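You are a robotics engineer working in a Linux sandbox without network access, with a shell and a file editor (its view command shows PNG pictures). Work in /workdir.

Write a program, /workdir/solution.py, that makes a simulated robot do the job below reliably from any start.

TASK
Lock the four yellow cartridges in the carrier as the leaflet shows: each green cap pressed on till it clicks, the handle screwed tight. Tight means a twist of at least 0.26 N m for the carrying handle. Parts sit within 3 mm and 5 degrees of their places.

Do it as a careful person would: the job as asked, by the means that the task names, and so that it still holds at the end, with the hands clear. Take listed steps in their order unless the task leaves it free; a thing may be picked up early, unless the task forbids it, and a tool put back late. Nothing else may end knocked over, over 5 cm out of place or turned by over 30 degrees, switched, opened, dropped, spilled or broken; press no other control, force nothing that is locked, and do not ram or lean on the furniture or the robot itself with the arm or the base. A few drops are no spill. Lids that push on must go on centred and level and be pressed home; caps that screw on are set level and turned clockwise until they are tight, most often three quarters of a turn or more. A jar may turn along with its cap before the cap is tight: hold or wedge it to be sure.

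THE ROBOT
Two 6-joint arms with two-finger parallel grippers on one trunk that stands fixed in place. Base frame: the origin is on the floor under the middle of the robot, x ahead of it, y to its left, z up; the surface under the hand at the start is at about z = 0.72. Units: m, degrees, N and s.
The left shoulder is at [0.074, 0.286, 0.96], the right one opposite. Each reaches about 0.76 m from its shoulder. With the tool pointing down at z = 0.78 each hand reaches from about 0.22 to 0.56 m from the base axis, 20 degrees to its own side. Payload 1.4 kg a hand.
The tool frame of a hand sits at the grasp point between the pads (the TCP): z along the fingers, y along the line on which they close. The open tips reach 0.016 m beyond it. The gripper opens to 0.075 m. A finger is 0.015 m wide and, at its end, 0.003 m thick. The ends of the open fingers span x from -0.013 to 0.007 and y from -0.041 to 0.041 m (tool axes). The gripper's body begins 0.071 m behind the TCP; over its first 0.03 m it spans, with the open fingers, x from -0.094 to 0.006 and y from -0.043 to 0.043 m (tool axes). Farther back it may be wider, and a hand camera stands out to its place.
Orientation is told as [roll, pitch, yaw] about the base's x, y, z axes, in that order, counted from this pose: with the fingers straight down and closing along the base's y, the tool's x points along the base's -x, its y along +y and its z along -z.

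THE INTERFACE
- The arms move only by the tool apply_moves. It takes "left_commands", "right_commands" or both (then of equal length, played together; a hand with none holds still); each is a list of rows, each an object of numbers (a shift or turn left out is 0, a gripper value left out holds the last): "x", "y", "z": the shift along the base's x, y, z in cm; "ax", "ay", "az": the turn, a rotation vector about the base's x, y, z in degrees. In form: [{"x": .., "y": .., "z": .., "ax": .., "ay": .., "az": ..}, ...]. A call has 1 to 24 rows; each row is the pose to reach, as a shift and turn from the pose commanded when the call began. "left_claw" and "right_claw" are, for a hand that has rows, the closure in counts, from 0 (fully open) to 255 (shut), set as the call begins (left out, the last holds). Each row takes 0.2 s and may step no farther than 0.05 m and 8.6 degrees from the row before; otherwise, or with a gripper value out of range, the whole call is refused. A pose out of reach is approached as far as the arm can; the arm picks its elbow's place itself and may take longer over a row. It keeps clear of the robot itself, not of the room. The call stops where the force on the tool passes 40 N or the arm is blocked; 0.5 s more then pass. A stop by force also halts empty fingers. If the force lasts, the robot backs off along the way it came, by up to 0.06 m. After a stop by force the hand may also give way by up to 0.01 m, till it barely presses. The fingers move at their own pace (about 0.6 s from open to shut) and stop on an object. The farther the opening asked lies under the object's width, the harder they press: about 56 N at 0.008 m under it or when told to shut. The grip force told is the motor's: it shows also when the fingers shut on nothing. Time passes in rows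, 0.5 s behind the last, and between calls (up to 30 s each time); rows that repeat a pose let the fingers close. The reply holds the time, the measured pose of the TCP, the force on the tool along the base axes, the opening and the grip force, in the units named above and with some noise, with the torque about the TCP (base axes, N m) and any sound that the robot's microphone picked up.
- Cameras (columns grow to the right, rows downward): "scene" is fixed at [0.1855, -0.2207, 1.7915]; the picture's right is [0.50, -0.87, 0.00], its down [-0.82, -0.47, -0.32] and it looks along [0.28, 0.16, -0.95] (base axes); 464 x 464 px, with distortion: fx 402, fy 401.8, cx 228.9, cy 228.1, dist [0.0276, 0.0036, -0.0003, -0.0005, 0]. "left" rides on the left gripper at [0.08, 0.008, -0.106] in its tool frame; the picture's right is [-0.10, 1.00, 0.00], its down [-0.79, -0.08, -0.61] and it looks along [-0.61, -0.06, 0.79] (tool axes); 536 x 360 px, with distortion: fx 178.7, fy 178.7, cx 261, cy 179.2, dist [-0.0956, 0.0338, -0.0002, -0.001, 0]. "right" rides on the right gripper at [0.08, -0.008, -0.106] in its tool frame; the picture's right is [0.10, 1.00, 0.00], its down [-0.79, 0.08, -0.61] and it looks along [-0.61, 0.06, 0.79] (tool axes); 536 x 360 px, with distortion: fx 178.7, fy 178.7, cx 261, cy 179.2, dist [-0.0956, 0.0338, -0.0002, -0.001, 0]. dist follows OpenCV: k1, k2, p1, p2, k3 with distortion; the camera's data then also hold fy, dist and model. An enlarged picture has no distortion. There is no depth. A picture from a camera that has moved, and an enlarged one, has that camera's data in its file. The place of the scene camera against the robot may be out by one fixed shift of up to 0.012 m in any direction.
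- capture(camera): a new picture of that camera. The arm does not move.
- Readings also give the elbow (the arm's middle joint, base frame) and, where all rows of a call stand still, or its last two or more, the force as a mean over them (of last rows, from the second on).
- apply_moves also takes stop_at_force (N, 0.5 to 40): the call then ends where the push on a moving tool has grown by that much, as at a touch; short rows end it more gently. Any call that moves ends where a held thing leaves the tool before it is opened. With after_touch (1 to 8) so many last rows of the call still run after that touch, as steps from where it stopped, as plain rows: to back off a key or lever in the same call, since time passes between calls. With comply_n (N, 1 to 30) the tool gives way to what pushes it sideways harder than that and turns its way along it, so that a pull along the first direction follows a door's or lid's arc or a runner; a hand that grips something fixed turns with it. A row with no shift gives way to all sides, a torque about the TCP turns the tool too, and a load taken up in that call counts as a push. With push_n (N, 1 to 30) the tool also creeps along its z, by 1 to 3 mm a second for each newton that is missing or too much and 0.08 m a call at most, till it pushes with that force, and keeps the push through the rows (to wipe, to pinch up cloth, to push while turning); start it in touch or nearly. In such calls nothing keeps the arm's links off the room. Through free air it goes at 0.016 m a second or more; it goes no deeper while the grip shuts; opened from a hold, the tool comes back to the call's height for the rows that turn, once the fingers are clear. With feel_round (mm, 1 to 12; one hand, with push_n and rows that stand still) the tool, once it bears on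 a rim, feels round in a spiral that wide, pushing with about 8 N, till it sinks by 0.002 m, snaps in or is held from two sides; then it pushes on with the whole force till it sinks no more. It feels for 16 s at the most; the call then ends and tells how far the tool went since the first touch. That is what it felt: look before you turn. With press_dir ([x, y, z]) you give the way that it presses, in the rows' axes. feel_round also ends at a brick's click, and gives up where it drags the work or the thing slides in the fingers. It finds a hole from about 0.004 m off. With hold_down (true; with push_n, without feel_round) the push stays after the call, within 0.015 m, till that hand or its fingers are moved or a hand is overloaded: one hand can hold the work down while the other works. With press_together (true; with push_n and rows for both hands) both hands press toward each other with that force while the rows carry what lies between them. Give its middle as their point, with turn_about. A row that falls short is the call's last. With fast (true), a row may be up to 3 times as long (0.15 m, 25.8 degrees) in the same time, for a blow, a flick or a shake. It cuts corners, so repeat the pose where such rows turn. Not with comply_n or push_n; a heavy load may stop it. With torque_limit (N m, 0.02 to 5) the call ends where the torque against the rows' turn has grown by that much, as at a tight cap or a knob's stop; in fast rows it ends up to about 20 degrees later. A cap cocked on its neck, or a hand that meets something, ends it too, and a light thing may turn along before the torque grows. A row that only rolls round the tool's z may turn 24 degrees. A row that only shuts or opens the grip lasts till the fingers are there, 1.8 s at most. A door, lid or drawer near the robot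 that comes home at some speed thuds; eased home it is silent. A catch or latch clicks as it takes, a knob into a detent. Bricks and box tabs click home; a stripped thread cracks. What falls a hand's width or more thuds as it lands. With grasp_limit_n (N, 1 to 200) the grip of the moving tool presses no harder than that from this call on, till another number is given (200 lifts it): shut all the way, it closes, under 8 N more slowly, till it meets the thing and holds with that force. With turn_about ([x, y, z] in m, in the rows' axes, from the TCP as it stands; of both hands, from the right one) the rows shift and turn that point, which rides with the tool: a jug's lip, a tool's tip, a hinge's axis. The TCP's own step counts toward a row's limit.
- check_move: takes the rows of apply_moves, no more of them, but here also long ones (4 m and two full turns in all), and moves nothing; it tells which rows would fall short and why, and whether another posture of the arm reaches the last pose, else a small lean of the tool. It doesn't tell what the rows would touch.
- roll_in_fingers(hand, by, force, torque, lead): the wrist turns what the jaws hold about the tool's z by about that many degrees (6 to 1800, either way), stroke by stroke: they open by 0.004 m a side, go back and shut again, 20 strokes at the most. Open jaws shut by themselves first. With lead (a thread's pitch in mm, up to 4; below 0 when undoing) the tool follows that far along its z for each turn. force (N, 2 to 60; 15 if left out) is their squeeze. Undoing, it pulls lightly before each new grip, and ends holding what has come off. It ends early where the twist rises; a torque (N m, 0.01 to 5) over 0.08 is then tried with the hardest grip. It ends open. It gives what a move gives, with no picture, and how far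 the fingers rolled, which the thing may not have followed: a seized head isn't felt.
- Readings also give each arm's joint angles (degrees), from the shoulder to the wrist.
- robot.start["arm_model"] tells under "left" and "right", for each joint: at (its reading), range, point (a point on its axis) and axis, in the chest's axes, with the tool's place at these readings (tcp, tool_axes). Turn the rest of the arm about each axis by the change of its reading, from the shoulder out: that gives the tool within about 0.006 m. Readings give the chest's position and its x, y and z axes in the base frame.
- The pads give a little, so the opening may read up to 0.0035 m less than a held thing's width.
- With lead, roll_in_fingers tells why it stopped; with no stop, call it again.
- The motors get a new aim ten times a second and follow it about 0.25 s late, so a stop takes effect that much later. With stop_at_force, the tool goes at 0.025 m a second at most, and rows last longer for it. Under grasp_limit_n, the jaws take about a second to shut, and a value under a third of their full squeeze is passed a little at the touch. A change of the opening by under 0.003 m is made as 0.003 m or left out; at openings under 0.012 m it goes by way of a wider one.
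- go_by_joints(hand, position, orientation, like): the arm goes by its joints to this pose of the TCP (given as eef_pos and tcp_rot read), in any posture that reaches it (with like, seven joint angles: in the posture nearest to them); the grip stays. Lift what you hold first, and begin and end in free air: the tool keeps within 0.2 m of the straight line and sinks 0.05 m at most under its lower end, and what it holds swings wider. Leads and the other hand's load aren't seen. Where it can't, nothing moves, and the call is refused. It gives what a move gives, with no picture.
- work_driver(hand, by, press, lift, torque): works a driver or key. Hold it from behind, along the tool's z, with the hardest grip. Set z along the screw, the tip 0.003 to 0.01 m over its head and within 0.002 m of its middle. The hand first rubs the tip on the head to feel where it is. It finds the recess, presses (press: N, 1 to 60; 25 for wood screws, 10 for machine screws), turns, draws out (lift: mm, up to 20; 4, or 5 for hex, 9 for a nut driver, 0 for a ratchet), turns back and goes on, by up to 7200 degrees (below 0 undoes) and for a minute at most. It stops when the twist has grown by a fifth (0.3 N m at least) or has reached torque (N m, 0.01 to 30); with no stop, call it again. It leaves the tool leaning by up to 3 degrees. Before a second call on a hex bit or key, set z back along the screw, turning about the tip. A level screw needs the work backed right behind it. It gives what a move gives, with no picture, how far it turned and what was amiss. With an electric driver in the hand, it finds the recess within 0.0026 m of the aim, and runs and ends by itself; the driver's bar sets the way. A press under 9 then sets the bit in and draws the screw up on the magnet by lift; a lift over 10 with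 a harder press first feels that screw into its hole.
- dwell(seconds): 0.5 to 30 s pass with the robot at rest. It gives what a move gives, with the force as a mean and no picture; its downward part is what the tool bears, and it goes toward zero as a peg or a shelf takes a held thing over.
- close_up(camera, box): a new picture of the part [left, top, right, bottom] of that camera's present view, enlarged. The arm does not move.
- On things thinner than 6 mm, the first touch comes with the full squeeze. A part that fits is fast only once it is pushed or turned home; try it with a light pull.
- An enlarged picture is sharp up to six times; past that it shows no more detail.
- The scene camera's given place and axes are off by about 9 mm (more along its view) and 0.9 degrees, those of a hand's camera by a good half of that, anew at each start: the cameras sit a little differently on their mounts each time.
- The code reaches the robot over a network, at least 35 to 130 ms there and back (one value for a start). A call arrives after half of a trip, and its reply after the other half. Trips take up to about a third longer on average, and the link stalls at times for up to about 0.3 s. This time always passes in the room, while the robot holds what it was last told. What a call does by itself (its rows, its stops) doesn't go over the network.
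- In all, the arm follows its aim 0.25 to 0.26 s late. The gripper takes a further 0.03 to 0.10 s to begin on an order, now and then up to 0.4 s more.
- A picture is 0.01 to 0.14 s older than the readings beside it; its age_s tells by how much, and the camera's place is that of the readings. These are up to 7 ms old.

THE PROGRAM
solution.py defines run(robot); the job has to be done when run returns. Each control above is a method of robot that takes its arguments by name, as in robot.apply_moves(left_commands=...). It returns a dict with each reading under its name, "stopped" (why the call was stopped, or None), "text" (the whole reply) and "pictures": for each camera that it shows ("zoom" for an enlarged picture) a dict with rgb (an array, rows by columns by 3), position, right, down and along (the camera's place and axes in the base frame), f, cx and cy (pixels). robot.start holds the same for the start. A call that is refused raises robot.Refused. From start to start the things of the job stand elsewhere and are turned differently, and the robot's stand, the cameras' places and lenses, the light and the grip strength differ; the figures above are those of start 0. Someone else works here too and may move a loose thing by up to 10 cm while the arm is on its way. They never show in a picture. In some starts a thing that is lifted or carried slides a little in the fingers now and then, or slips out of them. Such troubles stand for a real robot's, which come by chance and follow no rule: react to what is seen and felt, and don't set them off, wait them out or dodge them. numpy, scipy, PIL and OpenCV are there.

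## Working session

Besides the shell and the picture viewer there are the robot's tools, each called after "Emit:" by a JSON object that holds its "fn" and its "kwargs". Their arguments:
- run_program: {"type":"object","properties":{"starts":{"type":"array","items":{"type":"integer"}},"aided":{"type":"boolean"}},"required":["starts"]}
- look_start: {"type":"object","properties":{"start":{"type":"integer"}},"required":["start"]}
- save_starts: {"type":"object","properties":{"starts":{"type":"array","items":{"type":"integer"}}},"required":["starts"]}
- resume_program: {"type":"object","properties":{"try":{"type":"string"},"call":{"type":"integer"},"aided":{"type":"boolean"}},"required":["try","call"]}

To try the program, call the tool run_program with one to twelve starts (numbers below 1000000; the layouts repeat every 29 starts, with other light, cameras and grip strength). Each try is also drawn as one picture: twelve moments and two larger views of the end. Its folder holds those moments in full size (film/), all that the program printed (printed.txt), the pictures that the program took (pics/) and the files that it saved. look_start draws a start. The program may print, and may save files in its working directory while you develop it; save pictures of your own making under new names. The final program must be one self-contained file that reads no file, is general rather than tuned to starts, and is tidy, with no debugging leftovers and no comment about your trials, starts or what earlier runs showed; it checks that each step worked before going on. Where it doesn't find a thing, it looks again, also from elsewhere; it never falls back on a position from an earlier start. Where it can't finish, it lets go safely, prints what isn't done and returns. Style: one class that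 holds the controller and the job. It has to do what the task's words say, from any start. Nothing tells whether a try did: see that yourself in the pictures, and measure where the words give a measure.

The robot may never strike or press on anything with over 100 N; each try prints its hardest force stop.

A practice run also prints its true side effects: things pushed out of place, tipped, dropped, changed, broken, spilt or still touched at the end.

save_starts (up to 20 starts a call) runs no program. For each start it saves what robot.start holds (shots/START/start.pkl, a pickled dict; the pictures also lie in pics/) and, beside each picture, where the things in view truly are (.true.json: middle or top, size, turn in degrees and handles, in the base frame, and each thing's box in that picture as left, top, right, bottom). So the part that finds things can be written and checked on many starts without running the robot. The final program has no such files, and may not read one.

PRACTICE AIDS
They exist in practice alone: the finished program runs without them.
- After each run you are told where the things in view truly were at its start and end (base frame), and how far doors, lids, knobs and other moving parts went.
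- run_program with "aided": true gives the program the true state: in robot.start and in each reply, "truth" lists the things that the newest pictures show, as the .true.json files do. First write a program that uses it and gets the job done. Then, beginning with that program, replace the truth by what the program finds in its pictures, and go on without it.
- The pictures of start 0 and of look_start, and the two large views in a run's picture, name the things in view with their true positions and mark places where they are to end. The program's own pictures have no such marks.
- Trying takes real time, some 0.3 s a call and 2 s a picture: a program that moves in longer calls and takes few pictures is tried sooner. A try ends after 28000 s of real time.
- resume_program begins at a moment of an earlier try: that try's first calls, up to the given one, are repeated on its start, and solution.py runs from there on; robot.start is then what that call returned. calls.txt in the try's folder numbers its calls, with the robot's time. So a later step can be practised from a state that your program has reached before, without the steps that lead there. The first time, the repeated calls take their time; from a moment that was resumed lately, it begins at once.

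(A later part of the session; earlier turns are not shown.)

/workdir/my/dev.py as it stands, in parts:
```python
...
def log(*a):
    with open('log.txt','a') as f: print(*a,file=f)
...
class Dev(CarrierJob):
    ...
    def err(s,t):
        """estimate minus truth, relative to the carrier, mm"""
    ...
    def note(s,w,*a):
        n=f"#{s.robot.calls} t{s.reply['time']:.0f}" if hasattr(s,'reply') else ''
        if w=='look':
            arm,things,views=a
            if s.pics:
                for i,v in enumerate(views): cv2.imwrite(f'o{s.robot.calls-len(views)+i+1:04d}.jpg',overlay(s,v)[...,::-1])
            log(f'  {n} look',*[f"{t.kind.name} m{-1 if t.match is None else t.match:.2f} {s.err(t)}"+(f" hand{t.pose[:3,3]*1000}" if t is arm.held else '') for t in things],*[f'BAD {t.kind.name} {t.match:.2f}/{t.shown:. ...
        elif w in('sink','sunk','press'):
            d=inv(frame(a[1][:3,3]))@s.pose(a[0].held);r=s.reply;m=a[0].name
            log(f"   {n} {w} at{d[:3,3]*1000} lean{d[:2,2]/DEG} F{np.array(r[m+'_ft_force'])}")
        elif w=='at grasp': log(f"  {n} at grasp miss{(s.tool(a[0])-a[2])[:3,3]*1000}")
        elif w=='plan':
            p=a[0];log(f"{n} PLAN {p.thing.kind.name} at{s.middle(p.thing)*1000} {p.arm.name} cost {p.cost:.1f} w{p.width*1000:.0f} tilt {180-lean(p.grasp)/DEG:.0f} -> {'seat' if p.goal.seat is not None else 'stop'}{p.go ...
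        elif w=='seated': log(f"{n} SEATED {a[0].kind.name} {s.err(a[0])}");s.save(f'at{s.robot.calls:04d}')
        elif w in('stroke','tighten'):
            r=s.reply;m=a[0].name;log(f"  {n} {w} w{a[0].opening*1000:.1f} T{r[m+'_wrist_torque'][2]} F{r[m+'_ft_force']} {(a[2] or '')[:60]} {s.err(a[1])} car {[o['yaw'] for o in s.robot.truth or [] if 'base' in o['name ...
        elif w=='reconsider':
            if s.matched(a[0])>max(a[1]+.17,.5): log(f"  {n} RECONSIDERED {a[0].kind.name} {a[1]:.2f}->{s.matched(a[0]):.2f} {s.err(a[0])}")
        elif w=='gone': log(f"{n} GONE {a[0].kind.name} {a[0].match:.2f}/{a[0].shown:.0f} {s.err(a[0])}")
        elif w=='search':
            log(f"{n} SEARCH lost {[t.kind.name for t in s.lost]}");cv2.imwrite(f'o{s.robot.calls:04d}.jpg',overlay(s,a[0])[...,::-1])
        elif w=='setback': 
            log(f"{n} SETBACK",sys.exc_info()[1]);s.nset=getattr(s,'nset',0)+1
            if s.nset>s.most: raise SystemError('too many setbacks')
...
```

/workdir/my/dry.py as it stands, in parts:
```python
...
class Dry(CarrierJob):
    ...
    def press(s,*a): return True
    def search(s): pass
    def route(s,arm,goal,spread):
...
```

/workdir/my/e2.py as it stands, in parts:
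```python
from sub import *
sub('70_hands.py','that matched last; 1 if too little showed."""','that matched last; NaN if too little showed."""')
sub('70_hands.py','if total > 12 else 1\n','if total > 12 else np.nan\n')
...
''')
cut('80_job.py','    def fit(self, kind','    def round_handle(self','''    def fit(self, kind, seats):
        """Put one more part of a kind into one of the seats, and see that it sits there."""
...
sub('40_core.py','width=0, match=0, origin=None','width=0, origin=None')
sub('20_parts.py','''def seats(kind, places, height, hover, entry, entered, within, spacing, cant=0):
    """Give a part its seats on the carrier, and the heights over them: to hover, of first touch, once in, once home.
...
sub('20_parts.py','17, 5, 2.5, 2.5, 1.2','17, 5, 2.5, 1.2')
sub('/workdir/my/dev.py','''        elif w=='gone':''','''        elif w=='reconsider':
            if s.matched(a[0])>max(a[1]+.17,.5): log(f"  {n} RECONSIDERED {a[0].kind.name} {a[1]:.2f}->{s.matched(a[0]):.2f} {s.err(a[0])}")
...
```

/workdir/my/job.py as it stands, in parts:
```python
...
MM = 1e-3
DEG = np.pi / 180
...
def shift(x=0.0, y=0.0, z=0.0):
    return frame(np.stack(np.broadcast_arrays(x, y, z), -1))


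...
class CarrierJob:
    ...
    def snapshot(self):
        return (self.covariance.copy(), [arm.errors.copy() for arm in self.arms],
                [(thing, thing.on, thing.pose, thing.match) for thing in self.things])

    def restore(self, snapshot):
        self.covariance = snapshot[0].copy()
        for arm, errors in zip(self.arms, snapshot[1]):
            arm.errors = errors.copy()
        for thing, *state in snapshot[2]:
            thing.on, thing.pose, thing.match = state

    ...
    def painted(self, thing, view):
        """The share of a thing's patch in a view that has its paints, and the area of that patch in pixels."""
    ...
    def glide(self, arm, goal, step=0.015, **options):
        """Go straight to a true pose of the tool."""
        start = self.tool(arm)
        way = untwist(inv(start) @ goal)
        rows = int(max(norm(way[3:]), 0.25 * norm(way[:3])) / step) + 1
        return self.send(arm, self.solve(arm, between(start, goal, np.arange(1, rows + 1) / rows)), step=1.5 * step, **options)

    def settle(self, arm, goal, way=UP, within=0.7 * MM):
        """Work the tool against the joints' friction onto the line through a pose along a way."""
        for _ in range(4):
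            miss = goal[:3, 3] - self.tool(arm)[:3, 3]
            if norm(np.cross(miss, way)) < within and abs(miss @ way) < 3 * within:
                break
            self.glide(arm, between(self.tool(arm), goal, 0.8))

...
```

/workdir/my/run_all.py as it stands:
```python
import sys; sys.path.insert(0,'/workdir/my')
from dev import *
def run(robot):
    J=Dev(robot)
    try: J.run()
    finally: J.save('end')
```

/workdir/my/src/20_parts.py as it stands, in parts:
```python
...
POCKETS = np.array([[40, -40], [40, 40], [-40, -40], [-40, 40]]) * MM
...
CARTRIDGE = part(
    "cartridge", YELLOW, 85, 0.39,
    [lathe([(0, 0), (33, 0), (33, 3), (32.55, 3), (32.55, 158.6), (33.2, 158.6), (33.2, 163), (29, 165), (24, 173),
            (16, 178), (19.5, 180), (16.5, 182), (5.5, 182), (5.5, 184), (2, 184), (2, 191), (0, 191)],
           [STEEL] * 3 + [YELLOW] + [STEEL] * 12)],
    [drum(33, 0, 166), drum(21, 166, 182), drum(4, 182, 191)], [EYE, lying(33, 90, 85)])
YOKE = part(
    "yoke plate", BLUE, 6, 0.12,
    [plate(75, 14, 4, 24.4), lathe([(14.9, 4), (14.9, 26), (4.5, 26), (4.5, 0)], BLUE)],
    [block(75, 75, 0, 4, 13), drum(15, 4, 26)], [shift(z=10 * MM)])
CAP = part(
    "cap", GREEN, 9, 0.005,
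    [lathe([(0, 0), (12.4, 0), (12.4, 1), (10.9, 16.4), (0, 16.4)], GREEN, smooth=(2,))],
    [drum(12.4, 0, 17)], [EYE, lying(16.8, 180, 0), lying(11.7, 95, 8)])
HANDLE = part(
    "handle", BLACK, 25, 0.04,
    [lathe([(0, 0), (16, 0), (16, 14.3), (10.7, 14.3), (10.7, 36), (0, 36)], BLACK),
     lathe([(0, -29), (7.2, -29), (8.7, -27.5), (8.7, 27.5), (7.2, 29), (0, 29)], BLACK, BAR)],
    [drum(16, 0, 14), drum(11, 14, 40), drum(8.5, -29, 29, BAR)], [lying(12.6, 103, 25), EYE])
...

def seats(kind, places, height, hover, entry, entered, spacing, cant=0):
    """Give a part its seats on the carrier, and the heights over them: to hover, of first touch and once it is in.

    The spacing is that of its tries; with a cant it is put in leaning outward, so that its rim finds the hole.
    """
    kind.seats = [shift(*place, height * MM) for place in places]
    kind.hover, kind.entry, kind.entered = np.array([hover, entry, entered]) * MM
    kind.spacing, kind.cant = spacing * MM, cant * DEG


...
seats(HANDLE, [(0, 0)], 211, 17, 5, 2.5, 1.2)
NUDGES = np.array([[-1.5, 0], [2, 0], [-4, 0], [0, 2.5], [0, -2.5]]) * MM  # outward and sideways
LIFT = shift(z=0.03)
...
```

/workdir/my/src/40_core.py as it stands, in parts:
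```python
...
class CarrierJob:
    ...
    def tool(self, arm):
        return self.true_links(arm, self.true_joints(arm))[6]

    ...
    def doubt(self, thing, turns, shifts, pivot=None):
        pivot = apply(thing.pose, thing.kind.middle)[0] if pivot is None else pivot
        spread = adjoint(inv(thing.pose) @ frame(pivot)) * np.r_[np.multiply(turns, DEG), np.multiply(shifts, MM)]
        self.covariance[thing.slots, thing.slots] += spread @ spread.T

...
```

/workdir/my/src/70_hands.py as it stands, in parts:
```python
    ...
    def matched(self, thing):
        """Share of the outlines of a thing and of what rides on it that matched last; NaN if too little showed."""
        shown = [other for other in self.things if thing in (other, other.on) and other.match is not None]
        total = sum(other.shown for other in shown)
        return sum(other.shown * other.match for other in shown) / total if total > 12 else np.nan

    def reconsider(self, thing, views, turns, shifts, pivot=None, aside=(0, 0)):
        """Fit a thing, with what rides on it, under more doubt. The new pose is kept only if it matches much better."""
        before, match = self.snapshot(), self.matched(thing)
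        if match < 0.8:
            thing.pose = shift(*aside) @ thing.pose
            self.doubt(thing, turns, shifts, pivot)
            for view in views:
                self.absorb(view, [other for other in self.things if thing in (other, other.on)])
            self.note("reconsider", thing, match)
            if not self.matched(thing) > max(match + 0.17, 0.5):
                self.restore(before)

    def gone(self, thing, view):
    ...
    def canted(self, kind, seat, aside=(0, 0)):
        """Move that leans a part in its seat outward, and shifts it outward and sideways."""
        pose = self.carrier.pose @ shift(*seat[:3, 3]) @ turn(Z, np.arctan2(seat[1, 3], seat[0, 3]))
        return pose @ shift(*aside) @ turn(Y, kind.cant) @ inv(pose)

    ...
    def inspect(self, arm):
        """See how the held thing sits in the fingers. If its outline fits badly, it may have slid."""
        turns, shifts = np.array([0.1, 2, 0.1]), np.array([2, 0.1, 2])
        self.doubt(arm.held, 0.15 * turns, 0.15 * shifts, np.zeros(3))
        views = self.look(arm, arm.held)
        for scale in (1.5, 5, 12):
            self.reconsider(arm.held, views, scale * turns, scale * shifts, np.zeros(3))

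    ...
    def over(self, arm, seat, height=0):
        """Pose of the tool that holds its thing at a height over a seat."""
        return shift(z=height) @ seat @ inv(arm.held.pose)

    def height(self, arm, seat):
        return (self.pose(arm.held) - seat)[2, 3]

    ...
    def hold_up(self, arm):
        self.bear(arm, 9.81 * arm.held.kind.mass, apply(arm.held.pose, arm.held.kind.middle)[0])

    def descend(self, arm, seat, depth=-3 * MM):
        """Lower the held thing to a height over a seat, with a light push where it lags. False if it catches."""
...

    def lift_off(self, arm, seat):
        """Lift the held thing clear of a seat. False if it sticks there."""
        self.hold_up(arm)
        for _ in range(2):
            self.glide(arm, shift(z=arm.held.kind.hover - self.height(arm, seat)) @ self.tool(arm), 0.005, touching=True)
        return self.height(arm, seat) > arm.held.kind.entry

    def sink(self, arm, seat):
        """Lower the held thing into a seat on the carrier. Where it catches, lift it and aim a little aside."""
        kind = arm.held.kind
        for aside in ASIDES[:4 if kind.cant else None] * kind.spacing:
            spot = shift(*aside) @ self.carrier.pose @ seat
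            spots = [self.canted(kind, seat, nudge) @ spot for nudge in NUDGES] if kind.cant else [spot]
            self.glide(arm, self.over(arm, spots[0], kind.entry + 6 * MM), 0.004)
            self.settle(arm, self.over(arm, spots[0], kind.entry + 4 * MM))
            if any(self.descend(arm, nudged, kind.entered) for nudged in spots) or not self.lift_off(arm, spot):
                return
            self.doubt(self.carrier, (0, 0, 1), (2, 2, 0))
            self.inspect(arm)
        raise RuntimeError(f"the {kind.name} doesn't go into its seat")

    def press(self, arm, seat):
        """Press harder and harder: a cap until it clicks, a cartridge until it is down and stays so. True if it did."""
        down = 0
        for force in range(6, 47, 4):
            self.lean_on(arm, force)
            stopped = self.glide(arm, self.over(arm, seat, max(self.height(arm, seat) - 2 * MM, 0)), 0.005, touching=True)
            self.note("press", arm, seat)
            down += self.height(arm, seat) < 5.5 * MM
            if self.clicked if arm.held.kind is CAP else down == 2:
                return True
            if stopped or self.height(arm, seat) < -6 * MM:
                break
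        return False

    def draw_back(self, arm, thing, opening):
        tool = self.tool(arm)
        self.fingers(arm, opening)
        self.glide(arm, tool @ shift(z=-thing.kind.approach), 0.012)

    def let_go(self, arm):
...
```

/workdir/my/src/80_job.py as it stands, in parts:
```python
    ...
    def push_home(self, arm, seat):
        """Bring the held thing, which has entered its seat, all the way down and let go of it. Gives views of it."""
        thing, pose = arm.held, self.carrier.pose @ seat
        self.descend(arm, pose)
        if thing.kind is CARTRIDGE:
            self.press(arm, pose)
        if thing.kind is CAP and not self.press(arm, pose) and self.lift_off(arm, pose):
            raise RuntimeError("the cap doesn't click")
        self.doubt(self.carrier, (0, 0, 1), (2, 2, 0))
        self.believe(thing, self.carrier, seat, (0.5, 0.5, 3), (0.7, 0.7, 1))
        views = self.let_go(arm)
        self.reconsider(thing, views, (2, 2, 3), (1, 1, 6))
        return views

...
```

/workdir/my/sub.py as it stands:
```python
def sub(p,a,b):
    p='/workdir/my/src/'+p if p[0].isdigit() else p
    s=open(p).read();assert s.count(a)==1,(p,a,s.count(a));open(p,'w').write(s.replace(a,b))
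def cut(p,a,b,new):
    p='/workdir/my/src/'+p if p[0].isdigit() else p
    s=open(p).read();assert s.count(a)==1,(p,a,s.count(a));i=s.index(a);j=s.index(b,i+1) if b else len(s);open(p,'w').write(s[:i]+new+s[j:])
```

Emit:
{"fn": "resume_program", "kwargs": {"try": "029_start8", "call": 409, "aided": true}}

```text
start 8: the program ran to its end; ended at 773 s after 124 calls; force stops 0; side effects: ca yoke is still touched; picture: runs/030_start8/film.png
truly, at the start (base frame, m): yellow gas cartridge middle [0.39, 0.202, 0.83], turned 152.0 degrees; yellow gas cartridge middle [0.467, 0.336, 0.83], turned 179.0 degrees; yellow gas cartridge middle [0.207, 0.139, 0.83], turned 110.0 degrees; yellow gas cartridge middle [0.289, 0.365, 0.83], turned 122.0 degrees; yoke plate middle [0.385, -0.315, 0.76], turned -90.0 degrees; carrying handle middle [0.476, -0.166, 0.748], turned 178.0 degrees; green stem cap middle [0.27, -0.16, 0.744], turned 38.0 degrees; green stem cap middle [0.355, -0.205, 0.744], turned 145.0 degrees; green stem cap middle [0.396, -0.094, 0.744], turned -126.0 degrees; green stem cap middle [0.179, -0.263, 0.744], turned -92.0 degrees; carrier base middle [0.355, 0.02, 0.843], turned -90.0 degrees; cartridge board middle [0.335, 0.02, 0.733], turned -90.0 degrees; carrier leaflet middle [0.68, -0.171, 0.853], turned -81.0 degrees
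truly, at the end (base frame, m): yellow gas cartridge middle [0.393, 0.062, 0.838], turned 73.0 degrees; yellow gas cartridge middle [0.314, -0.02, 0.839], turned 39.0 degrees; yellow gas cartridge middle [0.312, 0.061, 0.838], turned 114.0 degrees; yellow gas cartridge middle [0.393, -0.018, 0.839], turned 58.0 degrees; yoke plate middle [0.352, 0.003, 0.965], turned -1.0 degrees; carrying handle middle [0.476, -0.166, 0.748], turned 178.0 degrees; green stem cap middle [0.27, -0.16, 0.744], turned 38.0 degrees; green stem cap middle [0.355, -0.205, 0.744], turned 145.0 degrees; green stem cap middle [0.396, -0.094, 0.744], turned -126.0 degrees; carrier base middle [0.353, 0.021, 0.843], turned -90.0 degrees; cartridge board middle [0.335, 0.02, 0.733], turned -90.0 degrees; carrier leaflet middle [0.68, -0.171, 0.853], turned -81.0 degrees
```

```bash
cd /workdir/runs/030_start8; cut -c1-420 log.txt | grep -v "^$" | head -150
```

```text
#409 t534 PLAN yoke plate at[ 376.9 -327.5  753.4] right cost 0.8 w30 tilt 20 -> seat[346.6  11.  915.1] lean 0
  #414 t542 look yoke plate m0.89 err[-2.4 -2.2  0.3] true[  32. -336.   12.] tilt 0.3/0 yaw -90.0 BAD handle 0.40/35
  #418 t546 RECONSIDERED handle 0.21->0.51 err[19.4  7.6 -2. ] true[ 123.  -187.   -11.5] tilt 100.8/103 yaw 178.0
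  #419 t546 look yoke plate m0.97 err[-2.3 -1.7  0.4] true[  32. -336.   12.] tilt 0.3/0 yaw -90.0 BAD handle 0.34/29
  #421 t548 at grasp miss[-0.9 -0.1 -0. ]
  #425 t551 look yoke plate m0.95 err[-2.1 -2.1  1. ] true[  34. -336.   49.] tilt 0.4/0 yaw -90.0 hand[ 6.  -0.3 21. ] BAD handle 0.28/50
  #428 t556 look yoke plate m0.96 err[ 0.7 -0.8 -0.9] true[ -2.  -4. 235.] tilt 0.9/1 yaw 0.0 hand[ 6.1 -0.2 21. ]
saved held cpu 3
TRY spiral (3, 0)
   #434 t563 sink at[ 0.1  0.1 35.3] lean[-0.2  0.2] F[0.4 0.2 2.3]
   #435 t564 sink at[ 0.6 -0.1 35.9] lean[-0.6 -0.2] F[5.2 8.1 5.5]
   #436 t565 sunk at[ 0.3 -0.  36.2] lean[-0.4 -0.2] F[-2.6 -1.5  1.8]
   #437 t569 press at[-0.4  0.3 35.5] lean[-0.3  0. ] F[-7.6 -7.2 -2.3]
   #438 t573 press at[ 0.6 -0.8 36. ] lean[-0.1 -0.2] F[-2.3 -1.4  1.5]
   #439 t576 press at[ 0.1 -0.4 36.1] lean[-0.9 -0.8] F[-0.7  0.9  1.9]
   #440 t580 press at[-0.7  0.7 35.8] lean[0.2 0.3] F[-0.7 -1.4  2.9]
  height 35.80084198131628
  #444 t582 look yoke plate m0.89 err[ 2.5 -1.7  0.4] true[  2.   2. 227.] tilt 0.2/0 yaw 1.0 hand[ 6.5 -0.1 21.6]
  carrier [([0.353, 0.021, 0.843], -90.0)]
TRY spiral (-3, 0)
   #447 t586 sink at[-0.6  0.4 36.5] lean[0.  0.1] F[-0.6 -1.1  1.1]
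   #448 t588 sink at[-0.6  0.1 34.9] lean[-0.   0.1] F[2.7 2.1 2.5]
   #449 t589 sunk at[-1.5 -0.6 35.7] lean[0.1 0.4] F[6.5 5.  3.1]
   #450 t592 press at[-1.  -1.6 35.1] lean[0.1 0.6] F[-2.3 -2.4 -1.2]
   #451 t596 press at[-0.3 -2.5 35.2] lean[0.  0.7] F[-3.1 -2.5 -1.2]
   #452 t600 press at[-0.1 -1.8 35.4] lean[-0.9  0.1] F[0.4 1.7 1.4]
   #453 t604 press at[ 0.   0.8 35.5] lean[0.2 0.7] F[4.4 2.7 3. ]
  height 35.49300975609015
  #457 t606 look yoke plate m0.93 err[ 0.5 -0.7 -0.9] true[ -4.   2. 232.] tilt 0.6/1 yaw 0.0 hand[ 6.3 -0.1 21.1]
  carrier [([0.353, 0.021, 0.843], -90.0)]
TRY spiral (0, 3)
   #461 t611 sink at[ 1.1  0.  35.4] lean[-0.1 -0.1] F[1.8 2.2 3.1]
   #462 t612 sink at[ 1.1  0.  35.2] lean[-0.7 -0.7] F[1.2 2.5 2.8]
   #463 t614 sunk at[ 0.7  0.4 35.8] lean[-0.  -0.5] F[-1.3 -0.7  1.1]
   #464 t617 press at[ 0.   1.  35.5] lean[ 0.  -0.4] F[-3.  -3.5  2.8]
   #465 t621 press at[ 1.4 -0.4 35.4] lean[ 0.1 -0.5] F[-2.  -1.4  0.4]
   #466 t624 press at[ 1.  -0.1 35.8] lean[-0.9 -1. ] F[1.1 1.6 3.3]
   #467 t628 press at[-0.3  1.4 35.6] lean[0.4 0.1] F[-1.5 -2.4  1.9]
  height 35.6048633517656
  #471 t631 look yoke plate m0.69 err[ 0.5 -0.1 -0.9] true[ -1.   6. 227.] tilt 0.6/1 yaw 2.0 hand[ 6.8 -0.2 21.2]
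  #471 t631 RECONSIDERED yoke plate 0.69->0.91 err[ 1.  -0.7 -0.6] true[ -1.   6. 227.] tilt 0.4/1 yaw 2.0
  carrier [([0.353, 0.021, 0.843], -90.0)]
TRY spiral (0, -3)
   #473 t634 sink at[-0.2  0.3 35.4] lean[ 0.1 -0.2] F[0.  2.  2.2]
   #474 t635 sink at[ 0.   0.2 35.7] lean[-0.5 -0.9] F[4.6 4.2 5.3]
   #475 t637 sunk at[-0.5 -0.6 35.9] lean[-0.1 -0.5] F[-2.1 -1.7  0.4]
   #476 t640 press at[ 0.7 -0.2 35.6] lean[ 0.2 -0.3] F[-2.7 -2.   1.1]
   #477 t644 press at[ 0.9 -0.7 35.8] lean[ 0.2 -0.2] F[-3.1 -1.8  0.4]
   #478 t648 press at[ 0.3 -0.2 36. ] lean[-0.7 -0.8] F[2.2 3.1 3.7]
   #479 t651 press at[ 0.4 -0.3 36. ] lean[0.5 0.5] F[1.1 0.1 3.5]
  height 35.993506281208234
  #483 t654 look yoke plate m0.97 err[ 0.6 -1.   0.4] true[  0.  -2. 230.] tilt 0.2/0 yaw 0.0 hand[ 7.4 -0.8 20.9]
  carrier [([0.353, 0.021, 0.843], -90.0)]
TRY feel (3, 0)
   #486 t658 sink at[ 0.4 -1.1 35.5] lean[0.1 0.1] F[4.3 4.1 2.1]
   #487 t659 sink at[ 0.4 -1.  34.9] lean[-0.4 -0.4] F[1.2 1.7 5.1]
   #488 t661 sunk at[ 0.5 -0.8 35.3] lean[-0.1 -0.2] F[-1.5 -2.1  2.9]
   !! #489 {'the right tool went since the first touch': [0.0008, 0.0002, 0.0002]}
h: 0.075
left_grasp_force: 0.0
left_joint angles: [0.0, -19.3, 0.0, 99.1, 75.3, 90.3, -0.1]
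left_elbow: [-0.007, 0.2999, 1.2089]
right_eef_pos: [0.3537, 0.0299, 0.9785]
right_tcp_rot: [-2.0, -27.2, 92.7]
right_ft_force: [-1.1, 0.4, 13.7]
right_mean force: [-0.51, -0.78, 10.47]
right_wrist_torque: [-0.3, 0.2, -0.09]
right_width: 0.0291
right_grasp_force: 54.0
right_joint angles: [45.3, 25.6, 0.0, 74.1, 59.6, 71.9, -43.5]
right_elbow: [0.154, -0.204, 1.1979]
right joints allow a turn about the tool's z of: [170.0, -70.0]
the right tool went since the first touch: [0.0008, 0.0002, 0.0002]
chest position: [-0.0001, 0.0, 0.96]
chest axes: [[1.0, 0.0, 0.0002], [0.0, 1.0, 0.0], [-0.0002, 0.0, 1.0]]
   #489 t678 press at[ 2.8 -0.9 33.8] lean[-0.7 -3. ] F[-1.1  0.4 13.7]
   #490 t679 press at[ 2.9 -0.9 33.7] lean[-0.7 -3. ] F[-0.2  1.6 13.9]
  height 33.66278694447588
  #494 t682 look yoke plate m0.87 err[ 1.3 -1.6 -2.4] true[  6.  -7. 216.] tilt 0.5/1 yaw 0.0 hand[ 6.8 -0.7 20.8]
  carrier [([0.353, 0.021, 0.843], -90.0)]
TRY feel (-3, 0)
   #500 t689 sink at[ 2.7 -1.2 33.8] lean[-1.1 -0.2] F[ 3.6  1.8 12.5]
   #501 t691 sunk at[ 3.2 -1.4 34.3] lean[-0.8 -0. ] F[ 2.2  1.8 12. ]
   !! #502 {'the right tool went since the first touch': [0.0007, -0.0002, -0.0002]}
: 0.075
left_grasp_force: 0.0
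left_joint angles: [0.0, -19.3, 0.0, 99.1, 75.3, 90.4, -0.1]
left_elbow: [-0.007, 0.2999, 1.2089]
right_eef_pos: [0.3517, 0.0256, 0.978]
right_tcp_rot: [-0.8, -25.4, 91.2]
right_ft_force: [1.1, 3.0, 13.0]
right_mean force: [-0.49, -1.53, 10.91]
right_wrist_torque: [-0.11, 0.12, -0.06]
right_width: 0.0291
right_grasp_force: 54.4
right_joint angles: [45.4, 26.4, 0.0, 72.6, 62.1, 72.7, -42.7]
right_elbow: [0.1559, -0.2023, 1.1959]
right joints allow a turn about the tool's z of: [170.0, -70.0]
the right tool went since the first touch: [0.0007, -0.0002, -0.0002]
chest position: [-0.0, 0.0, 0.96]
chest axes: [[1.0, 0.0, 0.0002], [0.0, 1.0, 0.0], [-0.0002, 0.0, 1.0]]
   #502 t708 press at[ 5.6 -3.3 34. ] lean[ 0.3 -1.1] F[ 1.1  3.  13. ]
   #503 t708 press at[ 5.6 -3.3 33.9] lean[ 0.3 -1. ] F[ 0.5  1.6 11.9]
  height 33.91766513302774
  #507 t712 look yoke plate m0.83 err[ 0.3 -0.8 -1. ] true[-17. -21. 219.] tilt 5.9/6 yaw -1.0 hand[ 6.6 -0.6 21. ]
  carrier [([0.353, 0.021, 0.843], -90.0)]
TRY feel (0, 3)
   #513 t720 sink at[-3.8 -4.9 33.3] lean[0.1 0.7] F[ 0.8  0.1 11.5]
   #514 t722 sunk at[-3.6 -4.7 33.6] lean[0.8 1.4] F[-3.5 -2.4 11.3]
   !! #515 {'the right tool went since the first touch': [0.0009, -0.0002, -0.0001]}
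.075
left_grasp_force: 0.1
left_joint angles: [0.0, -19.3, 0.0, 99.1, 75.3, 90.4, -0.1]
left_elbow: [-0.007, 0.2999, 1.2089]
right_eef_pos: [0.3456, 0.0267, 0.9779]
right_tcp_rot: [0.0, -24.5, 92.6]
right_ft_force: [-0.6, 3.2, 12.3]
right_mean force: [-0.99, -1.01, 11.13]
right_wrist_torque: [-0.15, 0.02, -0.07]
right_width: 0.0291
right_grasp_force: 53.8
right_joint angles: [46.1, 27.1, 0.0, 71.5, 64.0, 72.5, -43.8]
right_elbow: [0.1572, -0.199, 1.1948]
right joints allow a turn about the tool's z of: [170.0, -70.0]
the right tool went since the first touch: [0.0009, -0.0002, -0.0001]
chest position: [-0.0001, 0.0, 0.96]
chest axes: [[1.0, 0.0, 0.0002], [0.0, 1.0, 0.0], [-0.0002, 0.0, 1.0]]
   #515 t739 press at[-1.2 -6.4 34.1] lean[ 1.1 -0.3] F[-0.6  3.2 12.3]
   #516 t740 press at[-1.2 -6.4 34. ] lean[ 1.1 -0.3] F[-1.8  1.9 12.7]
  height 34.00733236557052
  #520 t743 look yoke plate m0.93 err[ 1.6 -1.5 -1.6] true[ -5.  -2. 216.] tilt 2.2/2 yaw 2.0 hand[ 6.4 -0.6 20.9]
  carrier [([0.353, 0.021, 0.843], -90.0)]
TRY feel (0, -3)
   #526 t750 sink at[-1.6 -1.8 34. ] lean[-0.4 -0. ] F[ 4.8  3.4 11.6]
   #527 t751 sunk at[-1.7 -1.8 34.5] lean[-0.1  0.3] F[0.6 1.4 8.4]
   !! #528 {'the right tool went since the first touch': [0.0012, 0.0, 0.0]}
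dth: 0.075
left_grasp_force: 0.0
left_joint angles: [0.0, -19.3, 0.0, 99.1, 75.3, 90.4, -0.1]
left_elbow: [-0.007, 0.2999, 1.2089]
right_eef_pos: [0.3484, 0.0249, 0.9776]
right_tcp_rot: [-0.7, -24.4, 91.5]
right_ft_force: [-1.7, 2.9, 12.1]
right_mean force: [-1.69, -0.79, 10.84]
right_wrist_torque: [-0.09, 0.01, -0.02]
right_width: 0.0291
right_grasp_force: 53.8
right_joint angles: [45.9, 26.6, 0.0, 72.3, 63.0, 73.3, -42.8]
right_elbow: [0.1561, -0.2009, 1.1959]
right joints allow a turn about the tool's z of: [170.0, -70.0]
```

```bash
cd /workdir/my; cat mo.py; ls ../runs/030_start8/pics | head -12; python3 mo.py 030 2 1.6 413 417 && echo ok
```

```text
"""mo.py RUN cols scale n n n -> a.png"""
import cv2,numpy as np,glob,sys
d=glob.glob(f'/workdir/runs/{sys.argv[1]}*')[0];c=int(sys.argv[2]);k=float(sys.argv[3]);names=[int(n) for n in sys.argv[4:]]
ims=[cv2.resize(cv2.imread(f'{d}/o{n:04d}.jpg'),(int(536*k),int(360*k)),interpolation=cv2.INTER_CUBIC) for n in names]
for im,n in zip(ims,names): cv2.putText(im,str(n),(5,20),0,0.7,(0,255,255),2)
while len(ims)%c: ims.append(0*ims[0])
cv2.imwrite('/workdir/my/a.png',np.vstack([np.hstack(ims[i:i+c]) for i in range(0,len(ims),c)]))
454_zoom.json
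454_zoom.png
458_right.json
458_right.png
459_zoom.json
459_zoom.png
463_right.json
463_right.png
464_zoom.json
464_zoom.png
469_right.json
469_right.png[ WARN:0@0.018] global loadsave.cpp:275 findDecoder imread_('/workdir/runs/030_start8/o0417.jpg'): can't open/read file: check file path/integrity
Traceback (most recent call last):
  File "/workdir/my/mo.py", line 4, in <module>
    ims=[cv2.resize(cv2.imread(f'{d}/o{n:04d}.jpg'),(int(536*k),int(360*k)),interpolation=cv2.INTER_CUBIC) for n in names]
         ~~~~~~~~~~^^^^^^^^^^^^^^^^^^^^^^^^^^^^^^^^^^^^^^^^^^^^^^^^^^^^^^^^^^^^^^^^^^^^^^^^^^^^^^^^^^^^^^^
cv2.error: OpenCV(4.12.0) /io/opencv/modules/imgproc/src/resize.cpp:4208: error: (-215:Assertion failed) !ssize.empty() in function 'resize'
```

```bash
cd /workdir/my; ls ../runs/030_start8/o04[12]*; python3 - <<'EOF'
import cv2,numpy as np
d='/workdir/runs/030_start8/'
ims=[cv2.imread(d+f'o{n:04d}.jpg') for n in (413,418)]
cv2.imwrite('a.png',np.hstack([cv2.resize(i,None,fx=1.7,fy=1.7,interpolation=cv2.INTER_CUBIC) for i in ims]))
EOF
```

```text
../runs/030_start8/o0413.jpg
../runs/030_start8/o0414.jpg
../runs/030_start8/o0418.jpg
../runs/030_start8/o0419.jpg
../runs/030_start8/o0424.jpg
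../runs/030_start8/o0425.jpg
../runs/030_start8/o0427.jpg
../runs/030_start8/o0428.jpg
```

View /workdir/my/a.png

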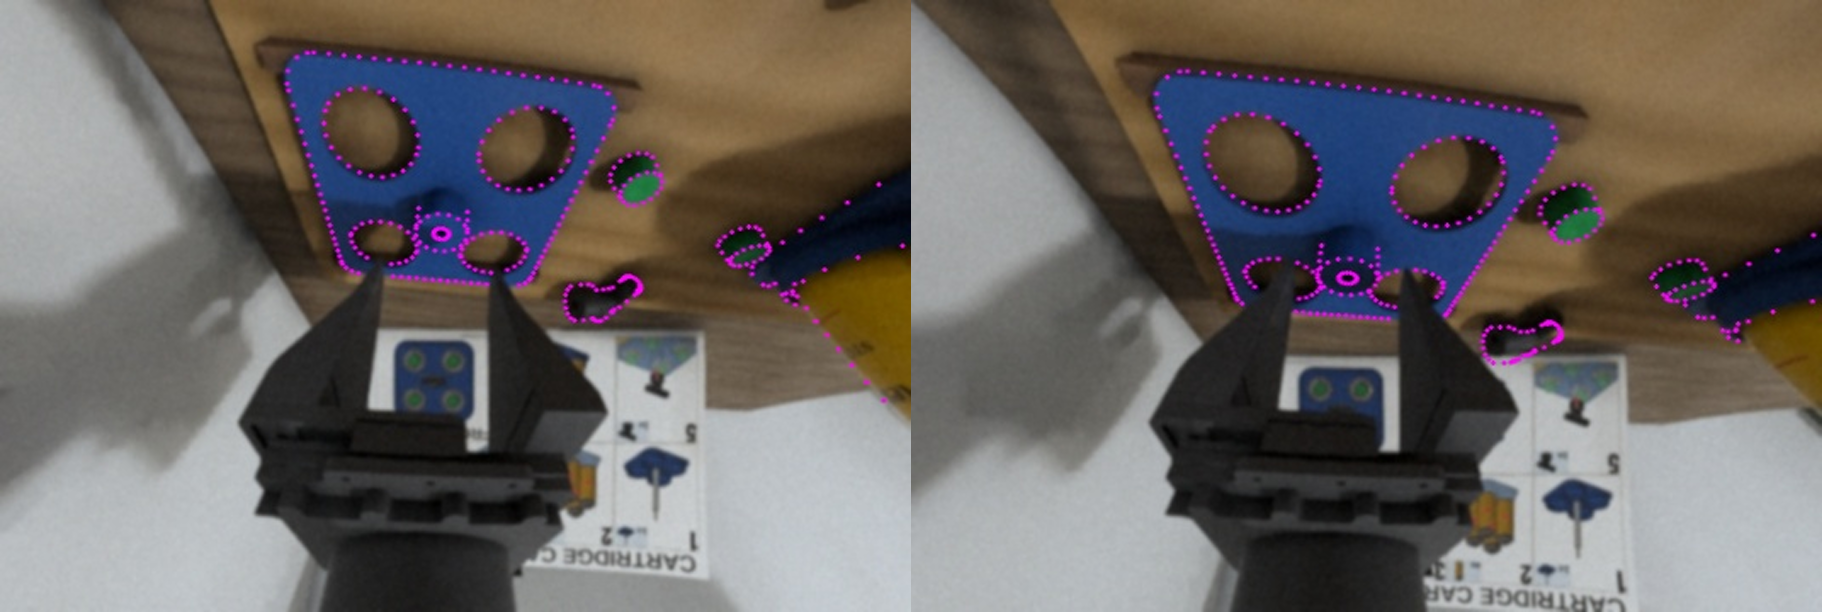

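```bash
cd /workdir/my; cat > e3.py <<'EOF'
from sub import *
sub('70_hands.py','''        before, match = self.snapshot(), self.matched(thing)
        if match < 0.8:
''','''        before, match = self.snapshot(), self.matched(thing)
        if match < 0.8:
            paint = self.painted(thing, views[0])[0]
''')
sub('70_hands.py','''            self.note("reconsider", thing, match)
            if not self.matched(thing) > max(match + 0.17, 0.5):
                self.restore(before)
''','''            if not self.matched(thing) > max(match + 0.17, 0.55) or self.painted(thing, views[0])[0] < paint - 0.01:
                self.restore(before)
            self.note("reconsider", thing, match)
''')
cut('70_hands.py','    def lift_off(self','    def press(self','''    def lift_off(self, arm, seat):
        """Lift the held thing clear of a seat. False if it sticks there."""
        kind = arm.held.kind
        self.hold_up(arm)
        for _ in range(2):
            self.glide(arm, shift(z=kind.hover - self.height(arm, seat)) @ self.tool(arm), 0.005, touching=True)
            if self.height(arm, seat) > kind.entry + 3 * MM:
                break
        return self.height(arm, seat) > kind.entry

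    def peck(self, arm, seat):
        """Lower the held thing onto a seat again and again, each time where the way in is likeliest. True once it is in."""
        kind, pose = arm.held.kind, self.carrier.pose @ seat
        odds, drift = np.exp(-(SPOTS ** 2).sum(1) / 2 / (2 * kind.play) ** 2), np.zeros(2)
        for _ in range(kind.pecks):
            aside = SPOTS[odds.argmax()]
            spot = shift(*aside - drift) @ pose
            spots = [self.canted(kind, seat, nudge) @ spot for nudge in NUDGES] if kind.cant else [spot]
            self.glide(arm, self.over(arm, spots[0], kind.entry + 6 * MM), 0.004)
            self.settle(arm, self.over(arm, spots[0], kind.entry + 4 * MM))
            if any(self.descend(arm, nudged, kind.entered) for nudged in spots):
                return True
            *miss, height = (self.pose(arm.held) - spots[-1])[:3, 3]
            touched = aside - drift + miss
            self.note("peck", aside, touched, height)
            odds *= 1 - 0.9 * np.exp(-((SPOTS - touched) ** 2).sum(1) / 2 / kind.play ** 2)
            drift += 0.4 * (miss - drift)
            if not self.lift_off(arm, pose):
                return True
            if height > kind.entry + 5 * MM:
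                break
        return False

    def sink(self, arm, seat):
        """Get the held thing into a seat on the carrier, looking again between rounds of tries."""
        for _ in range(3):
            if self.peck(arm, seat):
                return
            self.doubt(self.carrier, (0, 0, 1), (2, 2, 0))
            self.inspect(arm)
        raise RuntimeError(f"the {arm.held.kind.name} doesn't go into its seat")

''')
cut('20_parts.py','def seats(kind','NUDGES =','''def seats(kind, places, height, hover, entry, entered, play, pecks, cant=0):
    """Give a part its seats on the carrier, and the heights over them: to hover, of first touch and once it is in.

    It goes in within some play, and is tried so many times between looks. With a cant it is put in
    leaning outward, so that its rim finds the hole.
    """
    kind.seats = [shift(*place, height * MM) for place in places]
    kind.hover, kind.entry, kind.entered, kind.play = np.array([hover, entry, entered, play]) * MM
    kind.pecks, kind.cant = pecks, cant * DEG


seats(CARTRIDGE, POCKETS, 7.4, 40, 26, 18.5, 1.2, 2, cant=5)
seats(YOKE, [(0, 0)], 180, 48, 37, 28, 0.6, 20)
seats(CAP, POCKETS, 189, 24, 11, 4.5, 1, 5)
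seats(HANDLE, [(0, 0)], 211, 17, 5, 2.5, 0.6, 14)
SPOTS = np.array(list(product(np.linspace(-5, 5, 41), repeat=2))) * MM
''')
sub('80_job.py','''        self.descend(arm, pose)
        if thing.kind is CARTRIDGE:
''','''        self.descend(arm, pose)
        if thing.kind is CARTRIDGE or thing.kind is YOKE and self.height(arm, pose) > 3 * MM:
''')
sub('/workdir/my/dev.py','''        elif w=='gone':''','''        elif w=='peck': log(f"  {n} PECK aim{a[0]*1000} touched{a[1]*1000} h{a[2]*1000:.1f}")
        elif w=='gone':''')
sub('/workdir/my/dev.py','''{t.match:.2f}/{t.shown:.0f}' for t''','''{t.match:.2f}/{t.shown:.0f}/p{s.painted(t,views[0])[0]:.2f}' for t''')
sub('/workdir/my/dev.py','''t.match:.2f} {s.err(t)}"''','''t.match:.2f} p{s.painted(t,views[0])[0]:.2f} {s.err(t)}"''')
EOF
python3 e3.py && python3 build.py
```

```text
1757 lines
```

```bash
cd /workdir/my; sed -i 's/^    def search(s): pass/    def search(s): pass\n    def gone(s,*a): return False\n    def reconsider(s,*a,**k): pass/' dry.py; timeout 500 python3 dry.py 8 13 15; cp run_all.py ../solution.py
```

```text
8 car:l0.1/20 car:l0.3/40 car:l0.2/30 car:l1.2/10 yok:r0.9/25 cap:l1.6/15 cap:r1.7/15 cap:r2.8/35 cap:r3.5/25 han:r3.8/80 r50 ok 28s routes fail [1, 0, 0] 8s
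13 car:r0.3/40 car:l0.4/40 car:l0.1/30 car:l1.9/60 yok:r1.0/30 cap:r1.8/15 cap:r2.0/20 cap:l2.1/20 cap:r2.3/30 [no handle can be grasped] [no handle can be grasped] [no handle can be grasped] ['1 x handle not fitted', 'handle not tight'] 29s routes fail [0, 0, 0] 2s
15 cap:r2.5/35>0 car:r0.7/60 car:l1.0/50 car:l0.1/30 car:l1.6/60 yok:r1.2/45 cap:r2.0/25 cap:l2.1/20 cap:l2.5/35 [no cap can be grasped] [no cap can be grasped] [no cap can be grasped] ['1 x cap not fitted', '1 x handle not fitted', 'handle not tight'] 67s routes fail [0, 0, 0] 3s
```

Emit:
{"fn": "run_program", "kwargs": {"starts": [8,0], "aided": true}}

```text
start 8: the program crashed; ended at 494 s after 351 calls; force stops 1, the hardest at 40 N; side effects: none; picture: runs/031_start8/film.png
truly, at the start (base frame, m): yellow gas cartridge middle [0.39, 0.202, 0.83], turned 152.0 degrees; yellow gas cartridge middle [0.467, 0.336, 0.83], turned 179.0 degrees; yellow gas cartridge middle [0.207, 0.139, 0.83], turned 110.0 degrees; yellow gas cartridge middle [0.289, 0.365, 0.83], turned 122.0 degrees; yoke plate middle [0.385, -0.315, 0.76], turned -90.0 degrees; carrying handle middle [0.476, -0.166, 0.748], turned 178.0 degrees; green stem cap middle [0.27, -0.16, 0.744], turned 38.0 degrees; green stem cap middle [0.355, -0.205, 0.744], turned 145.0 degrees; green stem cap middle [0.396, -0.094, 0.744], turned -126.0 degrees; green stem cap middle [0.179, -0.263, 0.744], turned -92.0 degrees; carrier base middle [0.355, 0.02, 0.843], turned -90.0 degrees; cartridge board middle [0.335, 0.02, 0.733], turned -90.0 degrees; carrier leaflet middle [0.68, -0.171, 0.853], turned -81.0 degrees
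truly, at the end (base frame, m): yellow gas cartridge middle [0.395, 0.06, 0.838], turned 73.0 degrees; yellow gas cartridge middle [0.315, -0.019, 0.838], turned 34.0 degrees; yellow gas cartridge middle [0.316, 0.06, 0.839], turned 100.0 degrees; yellow gas cartridge middle [0.395, -0.019, 0.839], turned 58.0 degrees; yoke plate middle [0.354, 0.02, 0.928], turned 0.0 degrees; carrying handle middle [0.476, -0.166, 0.748], turned 178.0 degrees; green stem cap middle [0.316, 0.06, 0.933], turned 66.0 degrees; green stem cap middle [0.315, -0.019, 0.933], turned 168.0 degrees; green stem cap middle [0.395, 0.06, 0.933], turned -175.0 degrees; green stem cap middle [0.179, -0.263, 0.744], turned -92.0 degrees; carrier base middle [0.355, 0.02, 0.843], turned -90.0 degrees; cartridge board middle [0.335, 0.02, 0.733], turned -90.0 degrees; carrier leaflet middle [0.68, -0.171, 0.853], turned -81.0 degrees
Setback: no cap can be grasped
Setback: no cap can be grasped
Setback: no cap can be grasped
Setback: no cap can be grasped
Traceback (most recent call last):
  File "/workdir/my/job.py", line 1738, in attempt
    step()
    ~~~~^^
  File "/workdir/my/job.py", line 1716, in work
    self.fit(kind, seats)
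    ~~~~~~~~^^^^^^^^^^^^^
  File "/workdir/my/job.py", line 1600, in fit
    arm, seat, spin = self.fetch(kind, seats)
                      ~~~~~~~~~~^^^^^^^^^^^^^
  File "/workdir/my/job.py", line 1585, in fetch
    raise RuntimeError(f"no {kind.name} can be {'grasped' if plans else 'seen'}")
RuntimeError: no cap can be grasped

During handling of the above exception, another exception occurred:

Traceback (most recent call last):
  File "solution.py", line 5, in run
    try: J.run()
         ~~~~~^^
  File "/workdir/my/job.py", line 1750, in run
    if not (self.attempt(self.work) or any(self.attempt(self.recover, self.work) for _ in range(MOST_SETBACKS))):
                                       ~~~^^^^^^^^^^^^^^^^^^^^^^^^^^^^^^^^^^^^^^^^^^^^^^^^^^^^^^^^^^^^^^^^^^^^^
  File "/workdir/my/job.py", line 1750, in <genexpr>
    if not (self.attempt(self.work) or any(self.attempt(self.recover, self.work) for _ in range(MOST_SETBACKS))):
                                           ~~~~~~~~~~~~^^^^^^^^^^^^^^^^^^^^^^^^^
  File "/workdir/my/job.py", line 1741, in attempt
    self.note("setback")
    ~~~~~~~~~^^^^^^^^^^^
  File "/workdir/my/dev.py", line 75, in note
    if s.nset>s.most: raise SystemError('too many setbacks')
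                      ^^^^^^^^^^^^^^^^^^^^^^^^^^^^^^^^^^^^^^
SystemError: too many setbacks

start 0: the program crashed; ended at 259 s after 176 calls; force stops 0; side effects: none; picture: runs/031_start0/film.png
truly, at the start (base frame, m): yellow gas cartridge middle [0.726, 0.217, 0.754], turned 90.0 degrees; yellow gas cartridge middle [0.54, 0.343, 0.83], turned -17.0 degrees; yellow gas cartridge middle [0.323, 0.152, 0.83], turned 93.0 degrees; yellow gas cartridge middle [0.392, 0.368, 0.83], turned -105.0 degrees; yoke plate middle [0.485, -0.365, 0.76], turned -90.0 degrees; carrying handle middle [0.538, -0.238, 0.748], turned -92.0 degrees; green stem cap middle [0.468, -0.229, 0.744], turned 24.0 degrees; green stem cap middle [0.593, -0.318, 0.744], turned -9.0 degrees; green stem cap middle [0.441, -0.147, 0.744], turned 76.0 degrees; green stem cap middle [0.332, -0.22, 0.744], turned -143.0 degrees; carrier base middle [0.455, -0.03, 0.843], turned -90.0 degrees; cartridge board middle [0.435, -0.03, 0.733], turned -90.0 degrees
truly, at the end (base frame, m): yellow gas cartridge middle [0.726, 0.217, 0.754], turned 90.0 degrees; yellow gas cartridge middle [0.414, 0.01, 0.839], turned -53.0 degrees; yellow gas cartridge middle [0.495, -0.071, 0.839], turned 124.0 degrees; yellow gas cartridge middle [0.495, 0.01, 0.838], turned 151.0 degrees; yoke plate middle [0.485, -0.365, 0.76], turned -90.0 degrees; carrying handle middle [0.538, -0.238, 0.748], turned -92.0 degrees; green stem cap middle [0.468, -0.229, 0.744], turned 24.0 degrees; green stem cap middle [0.593, -0.318, 0.744], turned -9.0 degrees; green stem cap middle [0.441, -0.147, 0.744], turned 76.0 degrees; green stem cap middle [0.332, -0.22, 0.744], turned -143.0 degrees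; carrier base middle [0.455, -0.03, 0.843], turned -90.0 degrees; cartridge board middle [0.435, -0.03, 0.733], turned -90.0 degrees
Setback: the cartridge isn't where it was
Setback: the cartridge isn't where it was
Setback: the cartridge isn't where it was
Setback: the cartridge isn't where it was
Traceback (most recent call last):
  File "/workdir/my/job.py", line 1738, in attempt
    step()
    ~~~~^^
  File "/workdir/my/job.py", line 1716, in work
    self.fit(kind, seats)
    ~~~~~~~~^^^^^^^^^^^^^
  File "/workdir/my/job.py", line 1600, in fit
    arm, seat, spin = self.fetch(kind, seats)
                      ~~~~~~~~~~^^^^^^^^^^^^^
  File "/workdir/my/job.py", line 1586, in fetch
    self.take(plan)
    ~~~~~~~~~^^^^^^
  File "/workdir/my/job.py", line 1344, in take
    self.grip(arm, plan.thing, plan.grasp, plan.width)
    ~~~~~~~~~^^^^^^^^^^^^^^^^^^^^^^^^^^^^^^^^^^^^^^^^^
  File "/workdir/my/job.py", line 1329, in grip
    self.approach(arm, thing, grasp, width)
    ~~~~~~~~~~~~~^^^^^^^^^^^^^^^^^^^^^^^^^^
  File "/workdir/my/job.py", line 1321, in approach
    raise RuntimeError(f"the {kind.name} isn't where it was")
RuntimeError: the cartridge isn't where it was

During handling of the above exception, another exception occurred:

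Traceback (most recent call last):
  File "solution.py", line 5, in run
    try: J.run()
         ~~~~~^^
  File "/workdir/my/job.py", line 1750, in run
    if not (self.attempt(self.work) or any(self.attempt(self.recover, self.work) for _ in range(MOST_SETBACKS))):
                                       ~~~^^^^^^^^^^^^^^^^^^^^^^^^^^^^^^^^^^^^^^^^^^^^^^^^^^^^^^^^^^^^^^^^^^^^^
  File "/workdir/my/job.py", line 1750, in <genexpr>
    if not (self.attempt(self.work) or any(self.attempt(self.recover, self.work) for _ in range(MOST_SETBACKS))):
                                           ~~~~~~~~~~~~^^^^^^^^^^^^^^^^^^^^^^^^^
  File "/workdir/my/job.py", line 1741, in attempt
    self.note("setback")
    ~~~~~~~~~^^^^^^^^^^^
  File "/workdir/my/dev.py", line 75, in note
    if s.nset>s.most: raise SystemError('too many setbacks')
                      ^^^^^^^^^^^^^^^^^^^^^^^^^^^^^^^^^^^^^^
SystemError: too many setbacks
```

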